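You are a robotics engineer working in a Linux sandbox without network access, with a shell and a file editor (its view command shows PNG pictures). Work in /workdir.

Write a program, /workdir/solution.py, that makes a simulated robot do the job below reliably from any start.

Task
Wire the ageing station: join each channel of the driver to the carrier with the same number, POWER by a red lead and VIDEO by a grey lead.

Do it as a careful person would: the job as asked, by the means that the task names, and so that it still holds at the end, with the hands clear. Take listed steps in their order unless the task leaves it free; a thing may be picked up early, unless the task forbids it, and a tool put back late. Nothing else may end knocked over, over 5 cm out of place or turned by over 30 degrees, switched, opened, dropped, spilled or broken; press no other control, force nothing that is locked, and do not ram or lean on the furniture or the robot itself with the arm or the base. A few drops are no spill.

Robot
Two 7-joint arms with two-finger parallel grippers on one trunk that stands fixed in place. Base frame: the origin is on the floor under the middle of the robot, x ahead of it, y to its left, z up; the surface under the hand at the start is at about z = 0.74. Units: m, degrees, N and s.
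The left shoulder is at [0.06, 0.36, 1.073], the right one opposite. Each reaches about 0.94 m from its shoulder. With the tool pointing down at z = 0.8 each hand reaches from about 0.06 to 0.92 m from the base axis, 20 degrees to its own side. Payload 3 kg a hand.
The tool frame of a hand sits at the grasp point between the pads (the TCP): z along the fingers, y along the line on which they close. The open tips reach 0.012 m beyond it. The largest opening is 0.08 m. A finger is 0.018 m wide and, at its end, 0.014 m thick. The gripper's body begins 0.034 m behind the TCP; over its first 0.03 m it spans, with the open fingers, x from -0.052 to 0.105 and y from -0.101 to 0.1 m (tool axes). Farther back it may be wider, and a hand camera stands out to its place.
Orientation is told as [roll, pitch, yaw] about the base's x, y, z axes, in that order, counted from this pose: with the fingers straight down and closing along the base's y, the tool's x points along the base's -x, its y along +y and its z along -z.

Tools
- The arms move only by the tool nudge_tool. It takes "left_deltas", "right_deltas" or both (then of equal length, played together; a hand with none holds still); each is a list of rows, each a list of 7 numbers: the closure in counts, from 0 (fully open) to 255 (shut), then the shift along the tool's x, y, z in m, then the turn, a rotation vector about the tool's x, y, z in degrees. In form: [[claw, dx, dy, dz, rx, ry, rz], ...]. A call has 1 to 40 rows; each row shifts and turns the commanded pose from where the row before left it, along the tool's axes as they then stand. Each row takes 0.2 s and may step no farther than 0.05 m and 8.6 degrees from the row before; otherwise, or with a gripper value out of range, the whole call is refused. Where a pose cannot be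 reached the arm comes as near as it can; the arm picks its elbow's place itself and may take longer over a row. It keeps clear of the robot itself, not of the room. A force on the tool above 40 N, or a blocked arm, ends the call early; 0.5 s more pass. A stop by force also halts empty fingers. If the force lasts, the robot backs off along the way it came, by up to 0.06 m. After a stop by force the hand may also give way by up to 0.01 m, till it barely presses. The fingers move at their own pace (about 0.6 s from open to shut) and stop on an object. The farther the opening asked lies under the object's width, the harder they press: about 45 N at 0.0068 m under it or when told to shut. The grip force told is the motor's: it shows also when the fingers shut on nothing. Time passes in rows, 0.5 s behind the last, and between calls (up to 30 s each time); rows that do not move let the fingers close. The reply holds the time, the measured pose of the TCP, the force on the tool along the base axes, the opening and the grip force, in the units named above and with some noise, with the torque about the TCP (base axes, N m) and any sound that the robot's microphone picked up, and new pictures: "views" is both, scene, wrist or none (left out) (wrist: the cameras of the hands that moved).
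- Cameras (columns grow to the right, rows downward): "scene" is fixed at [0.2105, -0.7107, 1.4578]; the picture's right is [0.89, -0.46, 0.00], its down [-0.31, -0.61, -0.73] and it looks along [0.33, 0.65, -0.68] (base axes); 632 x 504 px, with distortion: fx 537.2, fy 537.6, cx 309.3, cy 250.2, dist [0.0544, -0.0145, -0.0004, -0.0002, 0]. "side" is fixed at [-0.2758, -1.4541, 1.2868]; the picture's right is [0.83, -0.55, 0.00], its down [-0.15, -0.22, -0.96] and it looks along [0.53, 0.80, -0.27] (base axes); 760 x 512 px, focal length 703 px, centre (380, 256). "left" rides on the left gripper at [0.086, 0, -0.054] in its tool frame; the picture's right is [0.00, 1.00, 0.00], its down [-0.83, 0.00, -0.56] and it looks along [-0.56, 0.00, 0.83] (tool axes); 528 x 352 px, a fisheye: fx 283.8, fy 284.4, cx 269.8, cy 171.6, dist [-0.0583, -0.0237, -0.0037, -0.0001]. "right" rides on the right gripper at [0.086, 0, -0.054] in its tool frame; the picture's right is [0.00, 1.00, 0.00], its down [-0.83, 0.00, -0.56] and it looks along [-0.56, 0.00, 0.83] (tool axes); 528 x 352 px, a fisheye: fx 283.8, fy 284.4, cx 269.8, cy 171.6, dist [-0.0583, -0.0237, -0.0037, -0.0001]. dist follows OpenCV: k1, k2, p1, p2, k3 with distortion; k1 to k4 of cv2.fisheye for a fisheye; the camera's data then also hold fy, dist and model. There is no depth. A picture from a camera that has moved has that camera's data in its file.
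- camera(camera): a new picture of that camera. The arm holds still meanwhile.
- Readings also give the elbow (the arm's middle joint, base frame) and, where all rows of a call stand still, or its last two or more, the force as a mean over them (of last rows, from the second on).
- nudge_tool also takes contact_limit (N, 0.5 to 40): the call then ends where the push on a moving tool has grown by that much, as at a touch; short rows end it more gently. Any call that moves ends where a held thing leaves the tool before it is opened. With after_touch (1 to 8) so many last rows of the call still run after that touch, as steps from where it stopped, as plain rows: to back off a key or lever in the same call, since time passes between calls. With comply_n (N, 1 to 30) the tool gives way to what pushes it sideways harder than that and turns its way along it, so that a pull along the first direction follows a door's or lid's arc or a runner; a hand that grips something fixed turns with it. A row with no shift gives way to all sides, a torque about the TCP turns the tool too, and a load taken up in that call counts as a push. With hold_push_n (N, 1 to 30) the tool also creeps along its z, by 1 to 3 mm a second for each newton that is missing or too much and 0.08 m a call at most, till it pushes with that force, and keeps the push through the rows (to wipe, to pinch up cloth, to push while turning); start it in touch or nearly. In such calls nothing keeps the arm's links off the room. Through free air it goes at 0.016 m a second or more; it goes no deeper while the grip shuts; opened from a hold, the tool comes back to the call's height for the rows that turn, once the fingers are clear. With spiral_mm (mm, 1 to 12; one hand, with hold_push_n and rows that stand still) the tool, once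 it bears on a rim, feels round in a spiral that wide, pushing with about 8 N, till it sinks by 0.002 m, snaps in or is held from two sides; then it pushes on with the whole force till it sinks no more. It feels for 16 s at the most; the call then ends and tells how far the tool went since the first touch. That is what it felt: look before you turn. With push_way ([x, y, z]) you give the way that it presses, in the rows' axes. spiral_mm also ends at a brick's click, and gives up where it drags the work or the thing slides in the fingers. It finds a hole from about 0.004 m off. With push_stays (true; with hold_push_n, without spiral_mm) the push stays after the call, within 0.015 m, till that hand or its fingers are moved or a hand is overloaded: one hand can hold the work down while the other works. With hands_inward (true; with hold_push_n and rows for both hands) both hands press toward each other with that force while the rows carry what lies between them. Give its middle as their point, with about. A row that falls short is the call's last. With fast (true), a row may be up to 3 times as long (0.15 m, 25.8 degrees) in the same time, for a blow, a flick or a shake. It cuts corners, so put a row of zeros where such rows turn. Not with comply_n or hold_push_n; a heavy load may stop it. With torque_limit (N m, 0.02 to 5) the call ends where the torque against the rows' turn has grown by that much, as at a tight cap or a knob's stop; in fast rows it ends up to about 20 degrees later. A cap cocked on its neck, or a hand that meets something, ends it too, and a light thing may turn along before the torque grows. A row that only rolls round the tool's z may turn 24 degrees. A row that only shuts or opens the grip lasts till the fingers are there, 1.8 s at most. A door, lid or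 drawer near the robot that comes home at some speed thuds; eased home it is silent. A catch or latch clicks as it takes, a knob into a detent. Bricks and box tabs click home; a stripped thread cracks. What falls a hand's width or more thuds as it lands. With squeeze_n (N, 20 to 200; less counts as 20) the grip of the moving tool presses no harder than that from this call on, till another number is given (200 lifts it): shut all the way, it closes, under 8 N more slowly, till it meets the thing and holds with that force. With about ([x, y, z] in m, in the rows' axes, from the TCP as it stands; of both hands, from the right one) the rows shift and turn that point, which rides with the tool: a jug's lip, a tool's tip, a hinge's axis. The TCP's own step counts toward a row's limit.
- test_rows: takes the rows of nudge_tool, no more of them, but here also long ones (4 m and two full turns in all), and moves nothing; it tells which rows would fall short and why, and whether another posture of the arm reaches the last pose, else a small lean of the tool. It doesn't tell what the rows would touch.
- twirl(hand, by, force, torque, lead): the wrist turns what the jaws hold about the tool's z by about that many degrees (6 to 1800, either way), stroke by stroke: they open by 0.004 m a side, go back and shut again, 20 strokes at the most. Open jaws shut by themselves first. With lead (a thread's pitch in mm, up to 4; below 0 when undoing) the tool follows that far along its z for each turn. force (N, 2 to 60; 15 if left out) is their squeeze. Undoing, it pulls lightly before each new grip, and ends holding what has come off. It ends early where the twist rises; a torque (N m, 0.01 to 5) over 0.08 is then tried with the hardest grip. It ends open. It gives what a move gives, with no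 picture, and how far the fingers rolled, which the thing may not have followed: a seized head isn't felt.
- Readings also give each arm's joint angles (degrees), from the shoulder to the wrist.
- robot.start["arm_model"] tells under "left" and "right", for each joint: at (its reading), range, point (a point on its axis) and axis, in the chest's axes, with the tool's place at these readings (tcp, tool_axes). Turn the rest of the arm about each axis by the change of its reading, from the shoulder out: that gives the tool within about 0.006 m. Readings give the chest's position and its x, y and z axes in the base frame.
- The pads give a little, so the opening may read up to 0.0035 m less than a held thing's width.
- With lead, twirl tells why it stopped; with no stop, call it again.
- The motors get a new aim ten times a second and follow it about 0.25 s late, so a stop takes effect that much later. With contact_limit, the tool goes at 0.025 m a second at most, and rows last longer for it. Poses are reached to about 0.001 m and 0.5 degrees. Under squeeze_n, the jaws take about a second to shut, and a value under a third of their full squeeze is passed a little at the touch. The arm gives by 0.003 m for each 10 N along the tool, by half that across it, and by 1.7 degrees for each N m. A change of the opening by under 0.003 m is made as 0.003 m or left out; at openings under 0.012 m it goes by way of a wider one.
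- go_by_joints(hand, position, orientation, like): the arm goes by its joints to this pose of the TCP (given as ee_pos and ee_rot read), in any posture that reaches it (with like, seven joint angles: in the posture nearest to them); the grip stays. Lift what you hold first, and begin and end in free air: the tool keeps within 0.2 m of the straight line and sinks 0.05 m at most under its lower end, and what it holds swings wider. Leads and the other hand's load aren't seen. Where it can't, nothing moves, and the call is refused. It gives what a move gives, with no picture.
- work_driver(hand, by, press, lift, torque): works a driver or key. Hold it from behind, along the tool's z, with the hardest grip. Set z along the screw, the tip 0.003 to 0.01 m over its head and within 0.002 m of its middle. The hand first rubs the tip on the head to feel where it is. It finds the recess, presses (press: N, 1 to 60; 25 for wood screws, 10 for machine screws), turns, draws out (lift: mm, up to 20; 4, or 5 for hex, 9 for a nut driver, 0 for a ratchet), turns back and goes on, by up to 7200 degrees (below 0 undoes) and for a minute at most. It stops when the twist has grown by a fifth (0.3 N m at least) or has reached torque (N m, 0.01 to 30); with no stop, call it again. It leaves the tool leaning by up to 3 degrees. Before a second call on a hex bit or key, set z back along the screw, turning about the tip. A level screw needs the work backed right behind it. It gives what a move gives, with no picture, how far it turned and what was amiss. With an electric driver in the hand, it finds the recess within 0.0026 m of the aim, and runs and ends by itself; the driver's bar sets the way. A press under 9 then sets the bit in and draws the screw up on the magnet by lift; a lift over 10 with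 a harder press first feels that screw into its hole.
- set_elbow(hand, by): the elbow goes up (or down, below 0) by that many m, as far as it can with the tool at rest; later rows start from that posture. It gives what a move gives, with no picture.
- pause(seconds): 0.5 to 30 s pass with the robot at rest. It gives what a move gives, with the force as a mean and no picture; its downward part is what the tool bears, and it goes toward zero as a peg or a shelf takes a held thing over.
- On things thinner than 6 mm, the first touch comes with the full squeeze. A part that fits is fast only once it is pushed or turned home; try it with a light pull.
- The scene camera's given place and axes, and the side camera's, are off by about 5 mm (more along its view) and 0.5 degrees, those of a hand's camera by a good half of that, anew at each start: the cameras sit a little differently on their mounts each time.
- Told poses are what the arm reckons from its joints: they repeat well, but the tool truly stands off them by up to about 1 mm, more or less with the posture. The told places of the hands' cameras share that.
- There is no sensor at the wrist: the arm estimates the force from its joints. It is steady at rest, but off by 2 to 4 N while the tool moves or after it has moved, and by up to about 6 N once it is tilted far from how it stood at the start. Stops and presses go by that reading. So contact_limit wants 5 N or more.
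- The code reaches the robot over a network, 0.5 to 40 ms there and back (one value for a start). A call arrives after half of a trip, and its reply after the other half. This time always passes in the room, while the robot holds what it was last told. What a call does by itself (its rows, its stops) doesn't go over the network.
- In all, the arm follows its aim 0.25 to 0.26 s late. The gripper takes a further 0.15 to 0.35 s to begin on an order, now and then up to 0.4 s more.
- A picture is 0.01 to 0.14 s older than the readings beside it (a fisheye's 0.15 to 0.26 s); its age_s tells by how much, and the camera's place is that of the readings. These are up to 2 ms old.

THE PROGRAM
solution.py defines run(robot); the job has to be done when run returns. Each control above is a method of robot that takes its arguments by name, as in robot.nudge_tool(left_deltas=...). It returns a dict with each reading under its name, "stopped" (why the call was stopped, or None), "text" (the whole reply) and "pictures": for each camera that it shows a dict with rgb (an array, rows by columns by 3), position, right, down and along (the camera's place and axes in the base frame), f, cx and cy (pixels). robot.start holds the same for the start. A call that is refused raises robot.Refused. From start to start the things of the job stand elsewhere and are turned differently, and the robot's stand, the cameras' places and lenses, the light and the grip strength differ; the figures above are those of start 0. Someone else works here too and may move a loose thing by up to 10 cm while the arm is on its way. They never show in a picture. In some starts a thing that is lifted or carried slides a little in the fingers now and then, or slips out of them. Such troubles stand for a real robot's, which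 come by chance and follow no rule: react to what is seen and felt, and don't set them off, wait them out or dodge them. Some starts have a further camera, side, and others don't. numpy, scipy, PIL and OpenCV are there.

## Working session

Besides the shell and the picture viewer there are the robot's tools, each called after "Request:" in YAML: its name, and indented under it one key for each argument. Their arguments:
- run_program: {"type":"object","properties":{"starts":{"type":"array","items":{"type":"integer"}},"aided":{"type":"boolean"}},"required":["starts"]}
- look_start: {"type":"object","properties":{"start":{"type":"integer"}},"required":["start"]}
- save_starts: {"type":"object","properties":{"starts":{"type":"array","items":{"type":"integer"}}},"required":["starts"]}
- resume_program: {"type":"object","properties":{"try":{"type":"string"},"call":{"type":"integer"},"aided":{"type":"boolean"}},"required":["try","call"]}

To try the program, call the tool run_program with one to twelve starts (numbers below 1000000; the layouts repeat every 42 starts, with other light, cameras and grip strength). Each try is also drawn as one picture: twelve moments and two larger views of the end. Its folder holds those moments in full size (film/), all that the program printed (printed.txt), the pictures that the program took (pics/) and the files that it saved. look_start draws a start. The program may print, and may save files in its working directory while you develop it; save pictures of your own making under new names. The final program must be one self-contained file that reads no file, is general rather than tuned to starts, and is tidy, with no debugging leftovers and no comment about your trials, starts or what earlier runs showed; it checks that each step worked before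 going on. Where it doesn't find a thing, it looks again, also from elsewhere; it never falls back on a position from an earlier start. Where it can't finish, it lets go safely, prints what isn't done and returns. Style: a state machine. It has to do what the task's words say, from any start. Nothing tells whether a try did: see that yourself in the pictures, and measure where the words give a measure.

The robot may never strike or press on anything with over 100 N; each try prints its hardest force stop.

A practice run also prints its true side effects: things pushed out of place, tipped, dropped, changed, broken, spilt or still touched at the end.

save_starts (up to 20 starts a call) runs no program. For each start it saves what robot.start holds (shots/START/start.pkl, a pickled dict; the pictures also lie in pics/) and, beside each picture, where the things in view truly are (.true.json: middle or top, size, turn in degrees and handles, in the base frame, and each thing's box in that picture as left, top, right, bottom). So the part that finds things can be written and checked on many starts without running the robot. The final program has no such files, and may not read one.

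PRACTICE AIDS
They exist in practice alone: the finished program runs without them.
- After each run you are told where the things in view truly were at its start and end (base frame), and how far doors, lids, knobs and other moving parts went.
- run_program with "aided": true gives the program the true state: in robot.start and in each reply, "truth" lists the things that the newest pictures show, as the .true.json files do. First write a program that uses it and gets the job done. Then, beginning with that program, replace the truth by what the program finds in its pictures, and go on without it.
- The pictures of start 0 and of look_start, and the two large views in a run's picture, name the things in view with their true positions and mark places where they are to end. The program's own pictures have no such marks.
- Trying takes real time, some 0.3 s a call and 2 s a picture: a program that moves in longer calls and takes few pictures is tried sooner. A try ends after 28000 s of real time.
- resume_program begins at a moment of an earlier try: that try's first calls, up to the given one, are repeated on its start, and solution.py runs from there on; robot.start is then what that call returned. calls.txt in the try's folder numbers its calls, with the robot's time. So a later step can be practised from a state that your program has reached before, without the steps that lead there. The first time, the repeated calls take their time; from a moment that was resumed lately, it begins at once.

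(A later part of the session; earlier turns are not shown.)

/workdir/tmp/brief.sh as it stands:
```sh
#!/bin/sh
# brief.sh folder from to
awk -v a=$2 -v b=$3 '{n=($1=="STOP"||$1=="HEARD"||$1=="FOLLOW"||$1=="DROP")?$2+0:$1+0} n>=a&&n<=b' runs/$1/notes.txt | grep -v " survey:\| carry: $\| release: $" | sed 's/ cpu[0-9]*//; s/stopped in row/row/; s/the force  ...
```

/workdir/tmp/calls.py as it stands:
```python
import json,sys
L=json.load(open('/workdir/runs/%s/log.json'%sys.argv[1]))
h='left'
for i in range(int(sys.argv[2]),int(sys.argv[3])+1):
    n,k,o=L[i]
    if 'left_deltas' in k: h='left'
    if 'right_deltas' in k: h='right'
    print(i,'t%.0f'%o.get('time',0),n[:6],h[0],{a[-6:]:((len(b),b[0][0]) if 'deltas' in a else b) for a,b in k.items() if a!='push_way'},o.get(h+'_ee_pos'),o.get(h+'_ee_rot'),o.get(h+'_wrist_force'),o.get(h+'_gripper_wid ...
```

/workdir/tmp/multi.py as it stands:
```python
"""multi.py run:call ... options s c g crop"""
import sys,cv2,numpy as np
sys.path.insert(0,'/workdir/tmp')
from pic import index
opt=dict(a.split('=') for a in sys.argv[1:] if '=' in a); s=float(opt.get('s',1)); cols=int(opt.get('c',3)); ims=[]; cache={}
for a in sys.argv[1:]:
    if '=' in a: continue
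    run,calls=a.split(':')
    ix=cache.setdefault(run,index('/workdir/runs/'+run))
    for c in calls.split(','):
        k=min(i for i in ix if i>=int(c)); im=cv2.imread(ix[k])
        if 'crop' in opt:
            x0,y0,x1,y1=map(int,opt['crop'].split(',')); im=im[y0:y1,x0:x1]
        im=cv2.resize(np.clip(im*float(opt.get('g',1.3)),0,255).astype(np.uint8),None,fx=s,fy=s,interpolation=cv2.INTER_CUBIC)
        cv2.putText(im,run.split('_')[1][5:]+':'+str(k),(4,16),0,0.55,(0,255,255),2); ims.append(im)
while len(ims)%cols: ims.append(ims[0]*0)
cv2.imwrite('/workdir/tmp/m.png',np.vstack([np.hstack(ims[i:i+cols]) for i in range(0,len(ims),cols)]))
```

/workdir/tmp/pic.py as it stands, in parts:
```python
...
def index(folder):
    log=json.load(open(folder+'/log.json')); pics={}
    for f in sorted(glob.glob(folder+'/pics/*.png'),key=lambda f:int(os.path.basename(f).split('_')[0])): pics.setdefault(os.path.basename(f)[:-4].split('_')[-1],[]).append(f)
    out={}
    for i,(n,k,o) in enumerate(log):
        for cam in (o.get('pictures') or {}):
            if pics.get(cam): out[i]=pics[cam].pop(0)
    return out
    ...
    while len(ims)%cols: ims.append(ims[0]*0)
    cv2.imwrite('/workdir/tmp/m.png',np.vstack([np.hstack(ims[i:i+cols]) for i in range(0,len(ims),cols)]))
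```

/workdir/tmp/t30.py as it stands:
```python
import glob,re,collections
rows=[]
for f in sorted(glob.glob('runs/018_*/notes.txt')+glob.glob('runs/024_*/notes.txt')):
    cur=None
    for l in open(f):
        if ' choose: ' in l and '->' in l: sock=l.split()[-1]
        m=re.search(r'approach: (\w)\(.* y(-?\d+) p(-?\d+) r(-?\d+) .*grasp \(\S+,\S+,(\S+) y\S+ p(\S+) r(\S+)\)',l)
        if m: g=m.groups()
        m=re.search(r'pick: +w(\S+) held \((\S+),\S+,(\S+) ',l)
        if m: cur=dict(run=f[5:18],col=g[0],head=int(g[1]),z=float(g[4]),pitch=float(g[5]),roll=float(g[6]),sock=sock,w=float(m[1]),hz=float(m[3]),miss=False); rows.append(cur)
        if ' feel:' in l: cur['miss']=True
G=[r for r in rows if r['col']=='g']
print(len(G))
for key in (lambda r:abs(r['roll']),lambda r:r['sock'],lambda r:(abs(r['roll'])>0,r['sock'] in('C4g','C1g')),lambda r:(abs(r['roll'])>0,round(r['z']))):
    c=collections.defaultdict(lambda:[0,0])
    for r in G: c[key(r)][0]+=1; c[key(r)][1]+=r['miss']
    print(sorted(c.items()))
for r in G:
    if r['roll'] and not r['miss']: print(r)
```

Request:
run_program:
  starts: [127,128,130,131,133,134,135,137,140,141,142]

```text
start 127: the program ran to its end; ended at 1020 s after 685 calls; force stops 0; side effects: none; picture: runs/028_start127/film.png
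truly, at the start (base frame, m): red lead middle [0.536, 0.269, 0.743]; red plug middle [0.619, 0.335, 0.746], turned -64.0 degrees; red plug middle [0.639, 0.293, 0.746], turned -64.0 degrees; red lead middle [0.522, 0.055, 0.743]; red plug middle [0.619, 0.098, 0.746], turned -79.0 degrees; red plug middle [0.628, 0.053, 0.746], turned -78.0 degrees; red lead middle [0.516, -0.077, 0.743]; red plug middle [0.621, -0.095, 0.746], turned -113.0 degrees; red plug middle [0.603, -0.138, 0.746], turned -113.0 degrees; red lead middle [0.472, -0.31, 0.743]; red plug middle [0.577, -0.298, 0.746], turned -96.0 degrees; red plug middle [0.572, -0.344, 0.746], turned -96.0 degrees; grey lead middle [0.525, 0.131, 0.743]; grey plug middle [0.597, 0.211, 0.746], turned -55.0 degrees; grey plug middle [0.624, 0.173, 0.746], turned -55.0 degrees; grey lead middle [0.48, 0.011, 0.744]
truly, at the end (base frame, m): red lead middle [0.593, 0.144, 0.763]; red plug middle [0.679, 0.254, 0.776], turned -90.0 degrees; red plug middle [0.679, 0.035, 0.776], turned -90.0 degrees; red lead middle [0.586, -0.15, 0.762]; red plug middle [0.679, -0.085, 0.776], turned -90.0 degrees; red plug middle [0.679, -0.24, 0.776], turned -90.0 degrees; red lead middle [0.587, 0.047, 0.758]; red plug middle [0.679, 0.144, 0.776], turned -90.0 degrees; red plug middle [0.679, -0.026, 0.776], turned -89.0 degrees; red lead middle [0.591, -0.238, 0.762]; red plug middle [0.678, -0.144, 0.776], turned -92.0 degrees; red plug middle [0.678, -0.35, 0.776], turned -92.0 degrees; grey lead middle [0.591, 0.107, 0.762]; grey plug middle [0.68, 0.21, 0.776], turned -90.0 degrees; grey plug middle [0.68, 0.005, 0.776], turned -89.0 degrees; grey lead middle [0.584, 0.026, 0.759]
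seated 16 {'overview': 2, 'pick': 16, 'carry': 16}

start 128: the program ran to its end; ended at 1011 s after 692 calls; force stops 0; side effects: none; picture: runs/028_start128/film.png
truly, at the start (base frame, m): red lead middle [0.524, 0.139, 0.743]; red plug middle [0.612, 0.195, 0.746], turned -75.0 degrees; red plug middle [0.631, 0.153, 0.746], turned -70.0 degrees; red lead middle [0.458, 0.018, 0.743]; red plug middle [0.56, -0.009, 0.746], turned -118.0 degrees; red plug middle [0.539, -0.05, 0.746], turned -118.0 degrees; red lead middle [0.48, -0.22, 0.743]; red plug middle [0.578, -0.18, 0.746], turned -81.0 degrees; red plug middle [0.586, -0.225, 0.746], turned -81.0 degrees; red lead middle [0.449, -0.449, 0.743]; red plug middle [0.539, -0.394, 0.746], turned -71.0 degrees; red plug middle [0.554, -0.437, 0.746], turned -71.0 degrees; grey lead middle [0.49, 0.119, 0.744]; grey plug middle [0.597, 0.112, 0.746], turned -109.0 degrees; grey plug middle [0.585, 0.065, 0.746], turned -104.0 degrees; grey lead middle [0.532, -0.088, 0.743]
truly, at the end (base frame, m): red lead middle [0.593, 0.044, 0.765]; red plug middle [0.679, 0.154, 0.776], turned -90.0 degrees; red plug middle [0.679, -0.065, 0.776], turned -90.0 degrees; red lead middle [0.586, -0.035, 0.758]; red plug middle [0.679, 0.044, 0.776], turned -90.0 degrees; red plug middle [0.678, -0.126, 0.775], turned -88.0 degrees; red lead middle [0.582, -0.263, 0.762]; red plug middle [0.679, -0.185, 0.776], turned -90.0 degrees; red plug middle [0.679, -0.34, 0.776], turned -90.0 degrees; red lead middle [0.591, -0.34, 0.762]; red plug middle [0.678, -0.244, 0.776], turned -92.0 degrees; red plug middle [0.679, -0.45, 0.776], turned -91.0 degrees; grey lead middle [0.59, 0.007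, 0.763]; grey plug middle [0.68, 0.11, 0.776], turned -90.0 degrees; grey plug middle [0.68, -0.095, 0.776], turned -89.0 degrees; grey lead middle [0.583, -0.078, 0.759]
seated 16 {'overview': 2, 'pick': 16, 'carry': 16}

start 130: the program ran to its end; ended at 1032 s after 686 calls; force stops 0; side effects: none; picture: runs/028_start130/film.png
truly, at the start (base frame, m): red lead middle [0.588, 0.172, 0.743]; red plug middle [0.664, 0.246, 0.746], turned -58.0 degrees; red plug middle [0.688, 0.207, 0.746], turned -60.0 degrees; red lead middle [0.556, 0.011, 0.743]; red plug middle [0.66, 0.032, 0.746], turned -92.0 degrees; red plug middle [0.659, -0.014, 0.746], turned -92.0 degrees; red lead middle [0.535, -0.129, 0.743]; red plug middle [0.641, -0.134, 0.746], turned -105.0 degrees; red plug middle [0.629, -0.178, 0.746], turned -105.0 degrees; red lead middle [0.467, -0.313, 0.743]; red plug middle [0.573, -0.318, 0.746], turned -106.0 degrees; red plug middle [0.561, -0.362, 0.746], turned -106.0 degrees; grey lead middle [0.508, 0.1, 0.744]; grey plug middle [0.609, 0.138, 0.746], turned -82.0 degrees; grey plug middle [0.615, 0.093, 0.746], turned -82.0 degrees; grey lead middle [0.556, -0.062, 0.743]
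truly, at the end (base frame, m): red lead middle [0.643, 0.094, 0.763]; red plug middle [0.729, 0.204, 0.776], turned -90.0 degrees; red plug middle [0.729, -0.015, 0.776], turned -91.0 degrees; red lead middle [0.635, -0.202, 0.762]; red plug middle [0.729, -0.135, 0.776], turned -90.0 degrees; red plug middle [0.729, -0.29, 0.776], turned -90.0 degrees; red lead middle [0.636, -0.001, 0.759]; red plug middle [0.729, 0.094, 0.776], turned -89.0 degrees; red plug middle [0.729, -0.075, 0.776], turned -90.0 degrees; red lead middle [0.641, -0.297, 0.761]; red plug middle [0.728, -0.195, 0.776], turned -91.0 degrees; red plug middle [0.729, -0.4, 0.776], turned -91.0 degrees; grey lead middle [0.64, 0.057, 0.762]; grey plug middle [0.73, 0.16, 0.776], turned -89.0 degrees; grey plug middle [0.73, -0.045, 0.776], turned -89.0 degrees; grey lead middle [0.633, -0.022, 0.759]
seated 16 {'overview': 2, 'pick': 16, 'carry': 16}

start 131: the program ran to its end; ended at 1064 s after 710 calls; force stops 0; side effects: none; picture: runs/028_start131/film.png
truly, at the start (base frame, m): red lead middle [0.337, 0.264, 0.74]; red plug middle [0.43, 0.314, 0.746], turned -74.0 degrees; red plug middle [0.442, 0.27, 0.746], turned -74.0 degrees; red lead middle [0.419, 0.078, 0.745]; red plug middle [0.514, 0.124, 0.746], turned -77.0 degrees; red plug middle [0.525, 0.083, 0.746], turned -75.0 degrees; red lead middle [0.412, -0.087, 0.743]; red plug middle [0.502, -0.032, 0.746], turned -71.0 degrees; red plug middle [0.517, -0.075, 0.746], turned -71.0 degrees; red lead middle [0.415, -0.263, 0.743]; red plug middle [0.513, -0.223, 0.746], turned -81.0 degrees; red plug middle [0.521, -0.268, 0.746], turned -81.0 degrees; grey lead middle [0.491, 0.114, 0.743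]; grey plug middle [0.572, 0.184, 0.746], turned -64.0 degrees; grey plug middle [0.595, 0.144, 0.746], turned -61.0 degrees; grey lead middle [0.492, 0.045, 0.743]
truly, at the end (base frame, m): red lead middle [0.534, 0.109, 0.765]; red plug middle [0.629, 0.194, 0.776], turned -90.0 degrees; red plug middle [0.629, 0.025, 0.776], turned -90.0 degrees; red lead middle [0.532, -0.113, 0.762]; red plug middle [0.628, -0.036, 0.776], turned -87.0 degrees; red plug middle [0.629, -0.19, 0.776], turned -91.0 degrees; red lead middle [0.552, 0.175, 0.766]; red plug middle [0.629, 0.304, 0.776], turned -89.0 degrees; red plug middle [0.629, 0.084, 0.776], turned -88.0 degrees; red lead middle [0.541, -0.189, 0.762]; red plug middle [0.628, -0.095, 0.776], turned -92.0 degrees; red plug middle [0.629, -0.3, 0.776], turned -91.0 degrees; grey lead middle [0.546, 0.091, 0.761]; grey plug middle [0.63, 0.15, 0.776], turned -90.0 degrees; grey plug middle [0.63, -0.005, 0.776], turned -91.0 degrees; grey lead middle [0.541, 0.15, 0.762]
seated 16 {'overview': 2, 'pick': 16, 'carry': 16, 'feel': 1, 'withdraw': 1}

start 133: the program ran to its end; ended at 1101 s after 696 calls; force stops 0; side effects: none; picture: runs/028_start133/film.png
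truly, at the start (base frame, m): red lead middle [0.648, 0.389, 0.743]; red plug middle [0.752, 0.37, 0.746], turned -113.0 degrees; red plug middle [0.734, 0.328, 0.746], turned -113.0 degrees; red lead middle [0.637, 0.153, 0.748]; red plug middle [0.741, 0.145, 0.746], turned -107.0 degrees; red plug middle [0.728, 0.101, 0.746], turned -107.0 degrees; red lead middle [0.587, -0.134, 0.743]; red plug middle [0.653, -0.05, 0.746], turned -51.0 degrees; red plug middle [0.681, -0.086, 0.746], turned -50.0 degrees; red lead middle [0.583, -0.276, 0.743]; red plug middle [0.684, -0.253, 0.746], turned -84.0 degrees; red plug middle [0.689, -0.299, 0.746], turned -84.0 degrees; grey lead middle [0.527, 0.156, 0.743]; grey plug middle [0.611, 0.224, 0.746], turned -63.0 degrees; grey plug middle [0.631, 0.183, 0.746], turned -63.0 degrees; grey lead middle [0.601, 0.047, 0.743]
truly, at the end (base frame, m): red lead middle [0.693, 0.194, 0.764]; red plug middle [0.779, 0.304, 0.776], turned -90.0 degrees; red plug middle [0.779, 0.085, 0.776], turned -90.0 degrees; red lead middle [0.682, -0.107, 0.764]; red plug middle [0.779, -0.036, 0.776], turned -88.0 degrees; red plug middle [0.779, -0.19, 0.776], turned -90.0 degrees; red lead middle [0.686, 0.1, 0.759]; red plug middle [0.779, 0.194, 0.776], turned -89.0 degrees; red plug middle [0.779, 0.024, 0.776], turned -88.0 degrees; red lead middle [0.691, -0.195, 0.761]; red plug middle [0.779, -0.095, 0.776], turned -89.0 degrees; red plug middle [0.779, -0.3, 0.776], turned -91.0 degrees; grey lead middle [0.69, 0.158, 0.762]; grey plug middle [0.78, 0.26, 0.776], turned -90.0 degrees; grey plug middle [0.78, 0.055, 0.776], turned -91.0 degrees; grey lead middle [0.684, 0.081, 0.76]
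seated 16 {'search': 1, 'overview': 2, 'pick': 16, 'carry': 16}

start 134: the program ran to its end; ended at 1200 s after 769 calls; force stops 0; side effects: none; picture: runs/028_start134/film.png
truly, at the start (base frame, m): red lead middle [0.464, 0.337, 0.743]; red plug middle [0.569, 0.326, 0.746], turned -109.0 degrees; red plug middle [0.554, 0.282, 0.746], turned -109.0 degrees; red lead middle [0.512, 0.153, 0.743]; red plug middle [0.618, 0.144, 0.746], turned -108.0 degrees; red plug middle [0.604, 0.101, 0.746], turned -108.0 degrees; red lead middle [0.583, -0.077, 0.743]; red plug middle [0.682, -0.041, 0.746], turned -83.0 degrees; red plug middle [0.688, -0.086, 0.746], turned -83.0 degrees; red lead middle [0.529, -0.228, 0.743]; red plug middle [0.635, -0.239, 0.746], turned -108.0 degrees; red plug middle [0.62, -0.283, 0.746], turned -108.0 degrees; grey lead middle [0.59, 0.331, 0.743]; grey plug middle [0.694, 0.301, 0.746], turned -119.0 degrees; grey plug middle [0.671, 0.26, 0.746], turned -119.0 degrees; grey lead middle [0.567, 0.031, 0.743]
truly, at the end (base frame, m): red lead middle [0.643, 0.194, 0.764]; red plug middle [0.729, 0.304, 0.776], turned -90.0 degrees; red plug middle [0.729, 0.085, 0.776], turned -90.0 degrees; red lead middle [0.635, 0.109, 0.761]; red plug middle [0.729, 0.194, 0.776], turned -90.0 degrees; red plug middle [0.728, 0.025, 0.776], turned -89.0 degrees; red lead middle [0.642, -0.188, 0.762]; red plug middle [0.728, -0.094, 0.776], turned -92.0 degrees; red plug middle [0.729, -0.3, 0.776], turned -91.0 degrees; red lead middle [0.632, -0.113, 0.762]; red plug middle [0.729, -0.036, 0.776], turned -88.0 degrees; red plug middle [0.729, -0.19, 0.776], turned -90.0 degrees; grey lead middle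 [0.64, 0.157, 0.762]; grey plug middle [0.73, 0.259, 0.776], turned -88.0 degrees; grey plug middle [0.73, 0.054, 0.776], turned -88.0 degrees; grey lead middle [0.633, 0.072, 0.759]
seated 16 {'overview': 2, 'pick': 17, 'carry': 17, 'pull_free': 3, 'tow': 3, 'let_go': 4, 'feel': 1}

start 135: the program ran to its end; ended at 999 s after 687 calls; force stops 0; side effects: none; picture: runs/028_start135/film.png
truly, at the start (base frame, m): red lead middle [0.48, 0.369, 0.743]; red plug middle [0.58, 0.333, 0.746], turned -122.0 degrees; red plug middle [0.556, 0.294, 0.746], turned -122.0 degrees; red lead middle [0.537, 0.119, 0.743]; red plug middle [0.639, 0.149, 0.746], turned -86.0 degrees; red plug middle [0.642, 0.103, 0.746], turned -86.0 degrees; red lead middle [0.538, -0.058, 0.743]; red plug middle [0.644, -0.053, 0.746], turned -100.0 degrees; red plug middle [0.636, -0.099, 0.746], turned -100.0 degrees; red lead middle [0.497, -0.264, 0.743]; red plug middle [0.6, -0.237, 0.746], turned -88.0 degrees; red plug middle [0.602, -0.283, 0.746], turned -88.0 degrees; grey lead middle [0.487, 0.237, 0.743]; grey plug middle [0.595, 0.235, 0.746], turned -104.0 degrees; grey plug middle [0.584, 0.191, 0.746], turned -103.0 degrees; grey lead middle [0.464, 0.049, 0.743]
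truly, at the end (base frame, m): red lead middle [0.593, 0.194, 0.765]; red plug middle [0.679, 0.304, 0.776], turned -89.0 degrees; red plug middle [0.679, 0.085, 0.776], turned -91.0 degrees; red lead middle [0.588, 0.119, 0.76]; red plug middle [0.679, 0.194, 0.776], turned -90.0 degrees; red plug middle [0.679, 0.025, 0.776], turned -91.0 degrees; red lead middle [0.583, -0.11, 0.759]; red plug middle [0.679, -0.035, 0.776], turned -90.0 degrees; red plug middle [0.679, -0.19, 0.776], turned -90.0 degrees; red lead middle [0.593, -0.205, 0.761]; red plug middle [0.679, -0.095, 0.776], turned -90.0 degrees; red plug middle [0.679, -0.3, 0.776], turned -90.0 degrees; grey lead middle [0.591, 0.15, 0.762]; grey plug middle [0.68, 0.26, 0.776], turned -89.0 degrees; grey plug middle [0.68, 0.055, 0.776], turned -89.0 degrees; grey lead middle [0.582, 0.074, 0.763]
seated 16 {'overview': 2, 'pick': 16, 'carry': 16}

start 137: the program ran to its end; ended at 1249 s after 809 calls; force stops 0; side effects: none; picture: runs/028_start137/film.png
truly, at the start (base frame, m): red lead middle [0.471, 0.132, 0.743]; red plug middle [0.563, 0.186, 0.746], turned -72.0 degrees; red plug middle [0.577, 0.143, 0.746], turned -72.0 degrees; red lead middle [0.504, -0.054, 0.758]; red plug middle [0.608, -0.031, 0.748], turned -113.0 degrees; red plug middle [0.604, -0.075, 0.746], turned -174.0 degrees; red lead middle [0.557, -0.225, 0.743]; red plug middle [0.652, -0.187, 0.746], turned -72.0 degrees; red plug middle [0.666, -0.23, 0.746], turned -72.0 degrees; red lead middle [0.449, -0.267, 0.741]; red plug middle [0.555, -0.264, 0.746], turned -101.0 degrees; red plug middle [0.546, -0.309, 0.746], turned -101.0 degrees; grey lead middle [0.491, 0.01, 0.743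]; grey plug middle [0.581, 0.071, 0.746], turned -67.0 degrees; grey plug middle [0.596, 0.03, 0.746], turned -71.0 degrees; grey lead middle [0.577, -0.059, 0.743]
truly, at the end (base frame, m): red lead middle [0.643, 0.044, 0.767]; red plug middle [0.729, 0.154, 0.776], turned -90.0 degrees; red plug middle [0.729, -0.065, 0.776], turned -91.0 degrees; red lead middle [0.635, -0.049, 0.762]; red plug middle [0.729, 0.043, 0.776], turned -89.0 degrees; red plug middle [0.728, -0.126, 0.776], turned -42.0 degrees; red lead middle [0.634, -0.255, 0.759]; red plug middle [0.728, -0.185, 0.776], turned -92.0 degrees; red plug middle [0.729, -0.34, 0.776], turned -91.0 degrees; red lead middle [0.642, -0.343, 0.761]; red plug middle [0.728, -0.244, 0.776], turned -93.0 degrees; red plug middle [0.728, -0.45, 0.776], turned -92.0 degrees; grey lead middle [0.64, 0.007, 0.765]; grey plug middle [0.73, 0.11, 0.776], turned -89.0 degrees; grey plug middle [0.73, -0.095, 0.776], turned -89.0 degrees; grey lead middle [0.634, -0.071, 0.76]
seated 16 {'overview': 4, 'pick': 17, 'let_go': 2, 'carry': 16, 'pull_free': 1, 'tow': 1}

start 140: the program ran to its end; ended at 1040 s after 699 calls; force stops 0; side effects: none; picture: runs/028_start140/film.png
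truly, at the start (base frame, m): red lead middle [0.477, 0.283, 0.743]; red plug middle [0.57, 0.333, 0.746], turned -75.0 degrees; red plug middle [0.583, 0.289, 0.746], turned -75.0 degrees; red lead middle [0.444, 0.093, 0.743]; red plug middle [0.55, 0.083, 0.746], turned -108.0 degrees; red plug middle [0.536, 0.04, 0.746], turned -108.0 degrees; red lead middle [0.458, -0.141, 0.744]; red plug middle [0.554, -0.095, 0.746], turned -76.0 degrees; red plug middle [0.564, -0.14, 0.746], turned -78.0 degrees; red lead middle [0.45, -0.344, 0.743]; red plug middle [0.541, -0.291, 0.746], turned -72.0 degrees; red plug middle [0.556, -0.335, 0.746], turned -72.0 degrees; grey lead middle [0.38, 0.199, 0.743]; grey plug middle [0.486, 0.18, 0.746], turned -113.0 degrees; grey plug middle [0.469, 0.138, 0.746], turned -113.0 degrees; grey lead middle [0.434, -0.037, 0.743]
truly, at the end (base frame, m): red lead middle [0.543, 0.144, 0.764]; red plug middle [0.629, 0.254, 0.776], turned -90.0 degrees; red plug middle [0.629, 0.035, 0.776], turned -90.0 degrees; red lead middle [0.535, 0.059, 0.759]; red plug middle [0.629, 0.144, 0.776], turned -90.0 degrees; red plug middle [0.628, -0.026, 0.776], turned -88.0 degrees; red lead middle [0.543, -0.183, 0.762]; red plug middle [0.629, -0.085, 0.776], turned -89.0 degrees; red plug middle [0.629, -0.24, 0.776], turned -91.0 degrees; red lead middle [0.546, -0.261, 0.761]; red plug middle [0.629, -0.145, 0.776], turned -89.0 degrees; red plug middle [0.629, -0.35, 0.776], turned -90.0 degrees; grey lead middle [0.54, 0.107, 0.763]; grey plug middle [0.63, 0.21, 0.776], turned -90.0 degrees; grey plug middle [0.63, 0.005, 0.776], turned -90.0 degrees; grey lead middle [0.533, 0.022, 0.76]
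seated 16 {'overview': 2, 'pick': 16, 'carry': 16}

start 141: the program ran to its end; ended at 1052 s after 681 calls; force stops 0; side effects: none; picture: runs/028_start141/film.png
truly, at the start (base frame, m): red lead middle [0.576, 0.237, 0.743]; red plug middle [0.667, 0.292, 0.746], turned -72.0 degrees; red plug middle [0.682, 0.248, 0.746], turned -72.0 degrees; red lead middle [0.527, 0.07, 0.743]; red plug middle [0.633, 0.058, 0.746], turned -109.0 degrees; red plug middle [0.618, 0.015, 0.746], turned -109.0 degrees; red lead middle [0.549, -0.136, 0.743]; red plug middle [0.655, -0.134, 0.746], turned -101.0 degrees; red plug middle [0.646, -0.179, 0.746], turned -101.0 degrees; red lead middle [0.554, -0.405, 0.744]; red plug middle [0.637, -0.339, 0.746], turned -66.0 degrees; red plug middle [0.656, -0.381, 0.746], turned -63.0 degrees; grey lead middle [0.575, 0.144, 0.743]; grey plug middle [0.677, 0.178, 0.746], turned -84.0 degrees; grey plug middle [0.682, 0.132, 0.746], turned -84.0 degrees; grey lead middle [0.564, -0.044, 0.743]
truly, at the end (base frame, m): red lead middle [0.643, 0.095, 0.762]; red plug middle [0.729, 0.204, 0.776], turned -90.0 degrees; red plug middle [0.729, -0.015, 0.776], turned -91.0 degrees; red lead middle [0.635, 0.008, 0.758]; red plug middle [0.729, 0.094, 0.776], turned -89.0 degrees; red plug middle [0.729, -0.075, 0.776], turned -90.0 degrees; red lead middle [0.633, -0.212, 0.758]; red plug middle [0.728, -0.135, 0.776], turned -89.0 degrees; red plug middle [0.729, -0.29, 0.776], turned -90.0 degrees; red lead middle [0.66, -0.289, 0.768]; red plug middle [0.728, -0.195, 0.776], turned -92.0 degrees; red plug middle [0.729, -0.4, 0.776], turned -91.0 degrees; grey lead middle [0.64, 0.057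, 0.76]; grey plug middle [0.73, 0.16, 0.776], turned -90.0 degrees; grey plug middle [0.73, -0.045, 0.776], turned -91.0 degrees; grey lead middle [0.637, -0.239, 0.76]
seated 16 {'overview': 2, 'pick': 16, 'carry': 16, 'feel': 1}

start 142: the program ran to its end; ended at 1161 s after 758 calls; force stops 0; side effects: none; picture: runs/028_start142/film.png
truly, at the start (base frame, m): red lead middle [0.524, 0.319, 0.743]; red plug middle [0.622, 0.281, 0.746], turned -124.0 degrees; red plug middle [0.597, 0.243, 0.746], turned -124.0 degrees; red lead middle [0.526, -0.015, 0.743]; red plug middle [0.608, 0.052, 0.746], turned -64.0 degrees; red plug middle [0.629, 0.011, 0.746], turned -64.0 degrees; red lead middle [0.523, -0.159, 0.743]; red plug middle [0.629, -0.154, 0.746], turned -101.0 degrees; red plug middle [0.621, -0.199, 0.746], turned -100.0 degrees; red lead middle [0.445, -0.375, 0.744]; red plug middle [0.549, -0.351, 0.746], turned -87.0 degrees; red plug middle [0.549, -0.397, 0.746], turned -90.0 degrees; grey lead middle [0.536, 0.164, 0.743]; grey plug middle [0.643, 0.157, 0.746], turned -106.0 degrees; grey plug middle [0.631, 0.113, 0.746], turned -106.0 degrees; grey lead middle [0.497, -0.091, 0.743]
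truly, at the end (base frame, m): red lead middle [0.593, 0.094, 0.764]; red plug middle [0.679, 0.204, 0.776], turned -90.0 degrees; red plug middle [0.679, -0.015, 0.776], turned -91.0 degrees; red lead middle [0.585, -0.203, 0.763]; red plug middle [0.679, -0.135, 0.776], turned -90.0 degrees; red plug middle [0.678, -0.29, 0.776], turned -90.0 degrees; red lead middle [0.586, 0.0, 0.76]; red plug middle [0.679, 0.094, 0.776], turned -90.0 degrees; red plug middle [0.679, -0.075, 0.776], turned -90.0 degrees; red lead middle [0.59, -0.302, 0.761]; red plug middle [0.679, -0.195, 0.776], turned -89.0 degrees; red plug middle [0.679, -0.4, 0.776], turned -90.0 degrees; grey lead middle [0.591, 0.057, 0.762]; grey plug middle [0.68, 0.16, 0.776], turned -90.0 degrees; grey plug middle [0.68, -0.045, 0.776], turned -90.0 degrees; grey lead middle [0.583, -0.028, 0.759]
seated 16 {'overview': 3, 'pick': 16, 'carry': 16, 'pull_free': 1, 'tow': 1, 'let_go': 1, 'feel': 2, 'withdraw': 2}
```

```bash
cd /workdir; for s in 131 134 137 141 142; do echo == $s; sh tmp/brief.sh 028_start$s 0 3000 175 | grep -v "line_up\|bed_in\|rise" | grep -B3 -A3 "LIMIT\|FAILED\|withdraw\|HEARD\|feel\|let_go"; done; head -8 runs/028_start133/notes.txt | cut -c1-100
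```

```text
== 131
420-424 t637 pick:  w15.0 held (1.9,0.0,-11.5 y0.0 p0.1 r-3.7)
429-433 t651 push: -1.5:-2 0.2:-1 2.0:0 2.1:5 2.2:12 off [-0.3 -0.7]
     STOP 435 row 2: it sank and bears again, or is held from two sides; the commanded pose is now the measured one
434-435 t659 feel: 2.0:0 2.3:-0 off [ 0.4 -0.1]
436-437 t662 withdraw: 
441-450 t671 push: -2.0:-2 0.4:-0 1.4:0 2.8:4 5.2:3 6.0:5 6.8:10 7.6:12 8.3:16 12.2:11 off [-0.6 -0.4] SNAP
457-456 t681 choose: left r(-140,-11,7.4 y18 p-2 r26 m0.74) -> C1r
466-468 t697 approach: r(-141,-12,6.7 y18 p-1 r78 m0.77) grasp (-143.0,-12.8,14.0 y18.3 p0.0 r0.0) o22 c0.0 s0
== 134
238-241 t354 pull_free: r(-107,-218,7.6 y-18 p-4 r-1 m0.69) grasp (-172.9,-196.9,12.5 y-19.0 p0.0 r0.0) o16 c1.9 s-3 shift [-67.  44.]
     STOP 242 row 5: contact
242-244 t362 tow:  w2.5
245-245 t363 let_go: 
256-258 t388 approach: r(-169,-175,6.2 y-23 p-1 r-3 m0.80) grasp (-175.4,-172.9,14.0 y-23.7 p0.0 r0.0) o22 c0.6 s0
259-263 t396 pick:  w11.0 held (5.5,0.0,-8.7 y0.0 p-0.1 r-0.1)
268-275 t418 push: -1.8:0 0.3:1 2.2:2 2.8:4 4.2:8 5.7:12 7.8:11 9.2:11 off [0.1 0.1] SNAP
--
433-435 t658 approach: r(-138,120,6.2 y-17 p-1 r0 m0.76) no grasp
436-439 t668 pull_free: r(-138,120,6.2 y-17 p-1 r0 m0.76) grasp (-175.9,133.5,12.5 y-27.0 p0.0 r0.0) o16 c0.6 s0 shift [-43.  14.]
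440-442 t674 tow:  w2.2
443-443 t675 let_go: 
     HEARD 445 heard: thud
454-456 t698 approach: r(-136,109,7.7 y-48 p1 r3 m0.81) grasp (-136.3,109.1,14.0 y-48.9 p0.0 r0.0) o22 c0.4 s0
457-461 t706 pick:  w11.2 held (-0.2,0.0,-7.5 y0.0 p-0.1 r-0.1)
466-472 t722 push: -1.3:-0 -0.0:5 0.8:7 2.1:9 2.8:14 4.0:19 6.1:16 off [-0.4  0.4] SNAP
--
523-525 t806 approach: g(-47,317,7.7 y44 p-1 r0 m0.76) grasp (-49.5,316.7,15.4 y44.4 p0.0 r-6.0) o26 c2.3 s0
526-530 t814 pick:  w15.1 held (2.6,0.0,-9.5 y0.0 p0.2 r3.4)
     STOP 531 row 7: the held thing left the tool; the commanded pose is now the measured one
532-532 t818 let_go: 
543-545 t842 approach: g(-41,315,7.4 y48 p-1 r-10 m0.78) grasp (-43.7,315.1,16.9 y49.0 p0.0 r-6.0) o26 c2.8 s0
546-550 t849 pick:  w15.1 held (1.6,0.0,-10.4 y0.0 p-0.1 r3.7)
555-559 t863 push: -1.1:-0 0.0:1 1.1:5 1.1:9 1.1:16 off [-0.6 -0.9]
560-561 t881 feel: 1.1:-0 3.4:6 off [-2.4 -0.5]
562-566 t884 push: 5.3:7 6.4:11 7.0:14 8.2:17 11.0:15 off [-2.1 -0.5] SNAP
572-571 t895 choose: left r(-139,194,6.5 y-33 p-5 r15 m0.67) -> D1r
582-584 t910 approach: r(-133,193,6.2 y-36 p-2 r0 m0.77) no grasp
585-588 t917 pull_free: r(-133,193,6.2 y-36 p-2 r0 m0.77) grasp (-165.2,215.5,12.5 y-30.6 p0.0 r0.0) o16 c0.7 s-3 shift [-42.  15.]
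589-591 t923 tow:  w2.2
592-592 t924 let_go: 
603-602 t940 choose: left r(-114,208,7.6 y-48 p5 r1 m0.73) -> C1r
603-605 t946 approach: r(-115,209,7.7 y-48 p4 r0 m0.77) grasp (-116.8,210.8,16.4 y-48.3 p0.0 r0.0) o22 c1.3 s12
     FOLLOW 610 r(-115,209,7.7 y-48 p4 r0 m0.77) -> r(-116,210,7.7 y-49 p4 r0 m0.00)
== 137
79-79 t109 choose: right r(-189,-93,6.6 y-12 p0 r-3 m0.72) -> D4r
89-91 t128 approach: r(-190,-93,8.1 y-11 p-4 r0 m0.72) grasp (-192.0,-90.5,17.0 y-11.9 p0.0 r0.0) o22 c2.3 s0
     FOLLOW 96 r(-190,-93,8.1 y-11 p-4 r0 m0.72) -> None
92-96 t134 pick:  w21.7 FAILED at (-191.9,-89.7,26.2 y-11.9 p0.0 r-0.1)
97-96 t134 let_go: 
107-109 t160 approach: r(-190,-93,8.4 y-12 p-4 r-3 m0.74) grasp (-190.5,-93.4,17.0 y-12.4 p0.0 r0.0) o22 c2.3 s0
     FOLLOW 114 r(-190,-93,8.4 y-12 p-4 r-3 m0.74) -> r(-193,-92,8.4 y-12 p-4 r-3 m0.00)
110-116 t170 pick:  w11.0 held (-0.2,0.0,-10.9 y0.0 p-0.5 r0.0)
--
614-616 t949 approach: g(-101,-132,7.8 y4 p0 r-11 m0.68) no grasp
617-620 t963 pull_free: g(-101,-132,7.8 y4 p0 r-11 m0.68) grasp (-181.4,-178.1,12.5 y39.1 p0.0 r0.0) o16 c3.0 s0 shift [-77. -20.]
621-623 t970 tow:  w2.6
624-624 t971 let_go: 
635-634 t988 choose: 
635-665 t1021 overview: 3+13 g(-277,-171,7.7 y100 p-1 r3 m0.66) g(-67,-341,7.5 y-29 p-2 r-3 m0.60) g(-90,-381,7.6 y-30 p-2 r-11 m0.57)
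666-666 t1033 choose: right g(-277,-171,7.7 y100 p-1 r3 m0.66) -> D3g
== 141
481-485 t755 pick:  w15.0 held (1.2,0.0,-9.7 y0.0 p9.4 r-1.9)
490-493 t770 push: -0.8:0 0.8:1 1.6:6 1.6:12 off [ 0.  -0.5]
     STOP 495 row 2: it sank and bears again, or is held from two sides; the commanded pose is now the measured one
494-495 t778 feel: 1.3:6 4.2:2 off [-0.2  0.6]
496-502 t783 push: 4.5:8 4.9:13 5.0:18 6.8:17 8.9:16 10.1:22 10.9:26 off [0.  0.3] SNAP
508-507 t793 choose: right r(-86,-261,6.8 y26 p0 r8 m0.74) -> C4r
517-519 t810 approach: r(-87,-261,6.9 y26 p0 r-5 m0.79) grasp (-88.8,-262.8,14.0 y26.2 p0.0 r0.0) o22 c0.0 s0
== 142
337-339 t508 approach: r(-103,-190,7.7 y8 p0 r0 m0.85) no grasp
340-343 t519 pull_free: r(-103,-190,7.7 y8 p0 r0 m0.85) grasp (-192.0,-242.5,12.5 y66.3 p0.0 r0.0) o16 c3.4 s0 shift [-39. -23.]
344-346 t525 tow:  w1.8
347-347 t526 let_go: 
358-360 t551 approach: r(-214,-232,7.4 y105 p-2 r2 m0.80) grasp (-213.8,-234.9,14.0 y105.2 p0.0 r0.0) o22 c0.0 s0
361-365 t559 pick:  w10.9 held (1.9,0.0,-7.9 y0.0 p0.1 r-0.2)
370-377 t581 push: -1.4:-0 -0.0:1 1.2:4 2.7:7 3.2:10 4.2:15 4.6:18 8.4:13 off [-0.4 -0.4] SNAP
--
612-616 t945 pick:  w15.1 held (2.4,0.0,-10.1 y0.0 p0.1 r3.7)
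621-625 t958 push: -1.1:-1 0.0:-0 1.2:3 1.2:10 1.2:14 off [-0.7 -0.9]
     STOP 627 row 2: it sank and bears again, or is held from two sides; the commanded pose is now the measured one
626-627 t966 feel: 0.7:1 1.1:0 off [-0.4  0.5]
628-629 t968 withdraw: 
633-636 t974 push: -1.3:0 -0.3:1 0.9:5 0.9:11 off [-0.8 -0.8]
     STOP 638 row 2: it sank and bears again, or is held from two sides; the commanded pose is now the measured one
637-638 t982 feel: 0.5:2 0.9:0 off [-0.6  0.2]
639-640 t985 withdraw: 
644-653 t995 push: -1.5:1 0.1:1 1.4:3 1.9:5 4.3:6 5.3:10 5.8:14 6.3:18 7.2:22 10.2:16 off [-0.7 -0.5] SNAP
659-658 t1004 choose: left r(-96,363,6.7 y-33 p-1 r-12 m0.75) -> D1r
668-670 t1020 approach: r(-97,363,6.3 y-34 p-2 r-4 m0.80) grasp (-98.9,364.6,14.0 y-34.1 p0.0 r0.0) o22 c0.0 s0
1-0 t0 cpu1 locate: 
1-14 t20 cpu0 search: 
15-14 t20 cpu1 locate: 
15-63 t75 cpu2 calibrate: 
64-94 t110 cpu18 overview: 16+0 r(-40,389,6.8 y-21 p0 r-4 m0.80) r(-58,347,6.8 y-21 p0 r0 m0.80) g(-
95-94 t110 cpu1 choose: right g(-133,-170,7.7 y10 p-2 r-8 m0.72) -> C3g
95-103 t138 cpu4 survey: 16+0 g(-95,24,6.5 y-10 p0 r-1 m0.63) r(-140,-30,6.6 y38 p-1 r-3 m0.73) r(-1
104-103 t138 cpu1 choose: right g(-133,-170,8.1 y10 p-2 r-15 m0.74) -> C3g
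```

```bash
cd /workdir; cat tmp/pic.py | head -30; cat > tmp/ends.py <<'E'
"""ends.py run ...: the two middle look-down pictures of the last overview of each try (works without a log)."""
import sys,glob,json,cv2,numpy as np
rows=[]
for d in sorted(sum((glob.glob('/workdir/runs/%s_start*'%r) if '_' not in r else ['/workdir/runs/'+r] for r in sys.argv[1:]),[]),key=lambda d:int(d.split('start')[1])):
    fs=sorted(glob.glob(d+'/pics/*.png'),key=lambda f:int(f.split('/')[-1].split('_')[0]))[-10:]
    ims=[]
    for side in ('right','left'):
        own=[f for f in fs if side in f]
        a=[cv2.imread(f) for f in own[:2]]
        ims.append(a[1][30:270,120:528] if side=='right' else a[1][30:270,0:408])
    im=np.hstack(ims); im=np.clip(im*1.25,0,255).astype(np.uint8)
    cv2.putText(im,d.split('start')[1],(4,20),0,0.7,(0,255,255),2); rows.append(im)
if len(rows)%2: rows.append(rows[0]*0)
cv2.imwrite('/workdir/tmp/m.png',np.vstack([np.hstack(rows[i:i+2]) for i in range(0,len(rows),2)]))
E
python3 tmp/ends.py 028
```

```text
"""pic.py folder call [call...] : montage of the hand pictures taken at (or first after) these calls; options s=scale, c=cols, crop=x0,y0,x1,y1"""
import sys,json,glob,os,cv2,numpy as np
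def index(folder):
    log=json.load(open(folder+'/log.json')); pics={}
    for f in sorted(glob.glob(folder+'/pics/*.png'),key=lambda f:int(os.path.basename(f).split('_')[0])): pics.setdefault(os.path.basename(f)[:-4].split('_')[-1],[]).append(f)
    out={}
    for i,(n,k,o) in enumerate(log):
        for cam in (o.get('pictures') or {}):
            if pics.get(cam): out[i]=pics[cam].pop(0)
    return out
if __name__=='__main__':
    folder=sys.argv[1]; opt=dict(a.split('=') for a in sys.argv[2:] if '=' in a); calls=[int(a) for a in sys.argv[2:] if '=' not in a]
    ix=index(folder); s=float(opt.get('s',1)); cols=int(opt.get('c',3)); ims=[]
    for c in calls:
        k=min(i for i in ix if i>=c); im=cv2.imread(ix[k])
        if 'crop' in opt:
            x0,y0,x1,y1=map(int,opt['crop'].split(',')); im=im[y0:y1,x0:x1]
        im=cv2.resize(np.clip(im*float(opt.get('g',1.3)),0,255).astype(np.uint8),None,fx=s,fy=s,interpolation=cv2.INTER_CUBIC)
        cv2.putText(im,str(k),(4,16),0,0.55,(0,255,255),2); ims.append(im)
    while len(ims)%cols: ims.append(ims[0]*0)
    cv2.imwrite('/workdir/tmp/m.png',np.vstack([np.hstack(ims[i:i+cols]) for i in range(0,len(ims),cols)]))
```

View /workdir/tmp/m.png

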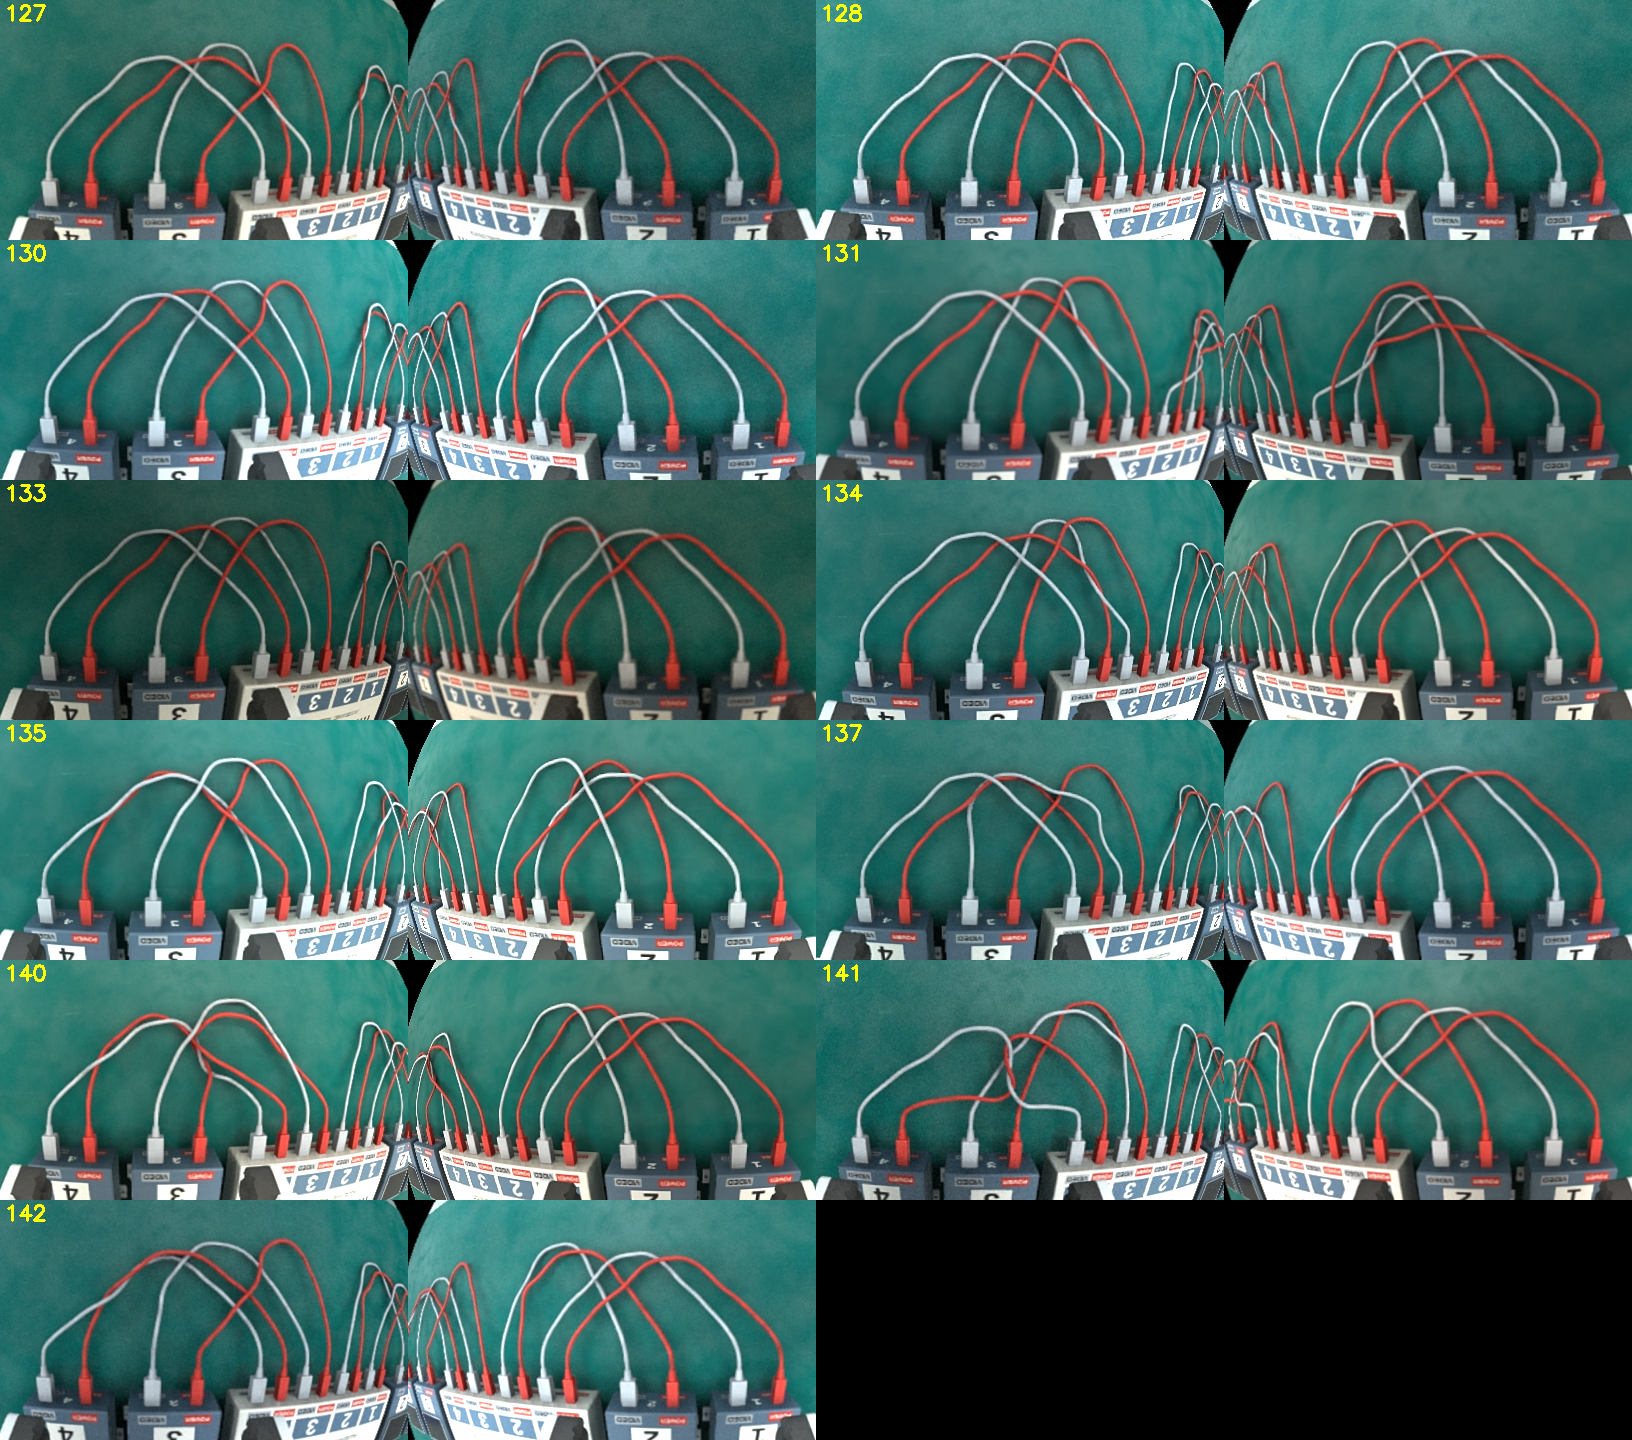

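```bash
cd /workdir; python3 tmp/calls.py 028_start134 440 446 | cut -c1-190; python3 tmp/calls.py 028_start137 621 627 | cut -c1-190; python3 tmp/calls.py 028_start142 344 350 | cut -c1-190; sed -i 's/runs\/018_\*\/notes.txt.)+glob.glob(.runs\/024_\*/runs\/026_*\/notes.txt'"'"')+glob.glob('"'"'runs\/028_*/' tmp/t30.py; python3 tmp/t30.py | head -2; python3 tmp/multi.py 028_start137:609,628,631 028_start142:332,351,354 c=3 s=1
```

```text
440 t670 nudge_ l {'deltas': (5, 204), '_limit': 8} [0.5671, 0.113, 0.7529] [-0.1, 0.0, -26.8] [-1.1, -0.7, 2.6] 0.0173  
441 t671 nudge_ l {'deltas': (2, 255)} [0.5671, 0.113, 0.753] [-0.1, 0.0, -26.8] [-1.2, -0.5, 2.4] 0.0022  
442 t674 nudge_ l {'deltas': (11, 255), '_limit': 10} [0.5249, 0.1271, 0.7549] [-0.1, 0.0, -26.8] [1.5, -1.1, 3.8] 0.0022  
443 t675 nudge_ l {'deltas': (2, 210)} [0.525, 0.1271, 0.7549] [-0.1, 0.0, -26.8] [1.5, -0.9, 3.6] 0.014  
444 t682 nudge_ l {'deltas': (17, 210), '_limit': 11} [0.5247, 0.1284, 0.92] [-0.1, 0.0, -26.9] [1.8, 1.2, 0.7] 0.014  
445 t684 nudge_ l {'deltas': (5, 0)} [0.6756, 0.2312, 0.9492] [-0.4, 20.1, -0.2] [0.0, -0.5, 1.1] 0.0799  heard: thud
446 t685 pause l {'econds': 0.6} [0.6754, 0.2311, 0.9488] [-0.4, 20.0, -0.3] [1.0, -0.1, 1.1] 0.0799  
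621 t965 nudge_ r {'deltas': (6, 204), '_limit': 8} [0.5613, -0.3478, 0.7521] [-0.1, -0.1, 39.3] [-0.9, 0.3, 3.0] 0.0157  
622 t966 nudge_ r {'deltas': (2, 255)} [0.5612, -0.3479, 0.7521] [-0.1, -0.1, 39.0] [-0.7, 0.8, 0.8] 0.0026  
623 t970 nudge_ r {'deltas': (18, 255), '_limit': 10} [0.4831, -0.368, 0.7538] [-0.1, -0.1, 39.0] [1.4, 0.7, -0.3] 0.0026  
624 t971 nudge_ r {'deltas': (2, 210)} [0.4832, -0.368, 0.7537] [-0.1, -0.1, 39.0] [1.1, 0.7, -0.4] 0.0136  
625 t978 nudge_ r {'deltas': (17, 210), '_limit': 11} [0.4821, -0.3678, 0.9194] [-0.1, -0.1, 39.0] [0.0, 0.7, -1.3] 0.0136  
626 t980 nudge_ r {'deltas': (6, 0)} [0.6738, -0.4321, 0.949] [-0.3, 20.0, -0.5] [-0.6, 0.4, 0.0] 0.0795  
627 t982 pause r {'econds': 0.6} [0.6737, -0.4319, 0.9494] [-0.3, 19.9, -0.4] [-1.2, 0.1, 0.6] 0.0795  
344 t521 nudge_ r {'deltas': (5, 204), '_limit': 8} [0.5013, -0.3625, 0.7525] [0.1, 0.0, 66.5] [0.3, 0.0, -0.3] 0.0161  
345 t522 nudge_ r {'deltas': (2, 255)} [0.5013, -0.3625, 0.7524] [0.1, 0.0, 66.5] [0.5, 0.1, -0.3] 0.0018  
346 t525 nudge_ r {'deltas': (11, 255), '_limit': 10} [0.4623, -0.3851, 0.7541] [0.1, 0.0, 66.5] [0.0, 0.7, 0.1] 0.0018  
347 t526 nudge_ r {'deltas': (2, 210)} [0.4624, -0.385, 0.7541] [0.1, 0.0, 66.5] [-0.1, 0.8, 0.2] 0.0138  
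348 t533 nudge_ r {'deltas': (17, 210), '_limit': 11} [0.462, -0.3849, 0.919] [0.1, 0.0, 66.5] [0.3, 1.2, 0.4] 0.0138  
349 t536 nudge_ r {'deltas': (9, 0)} [0.6255, -0.4398, 0.9495] [-0.2, 20.1, 0.1] [-0.4, 2.3, 0.1] 0.0801  
350 t537 pause r {'econds': 0.6} [0.6252, -0.4397, 0.9491] [-0.2, 20.0, 0.3] [-0.3, 2.0, -0.1] 0.0801  
113
[(0.0, [93, 0]), (3.0, [13, 1]), (6.0, [7, 4])]
```

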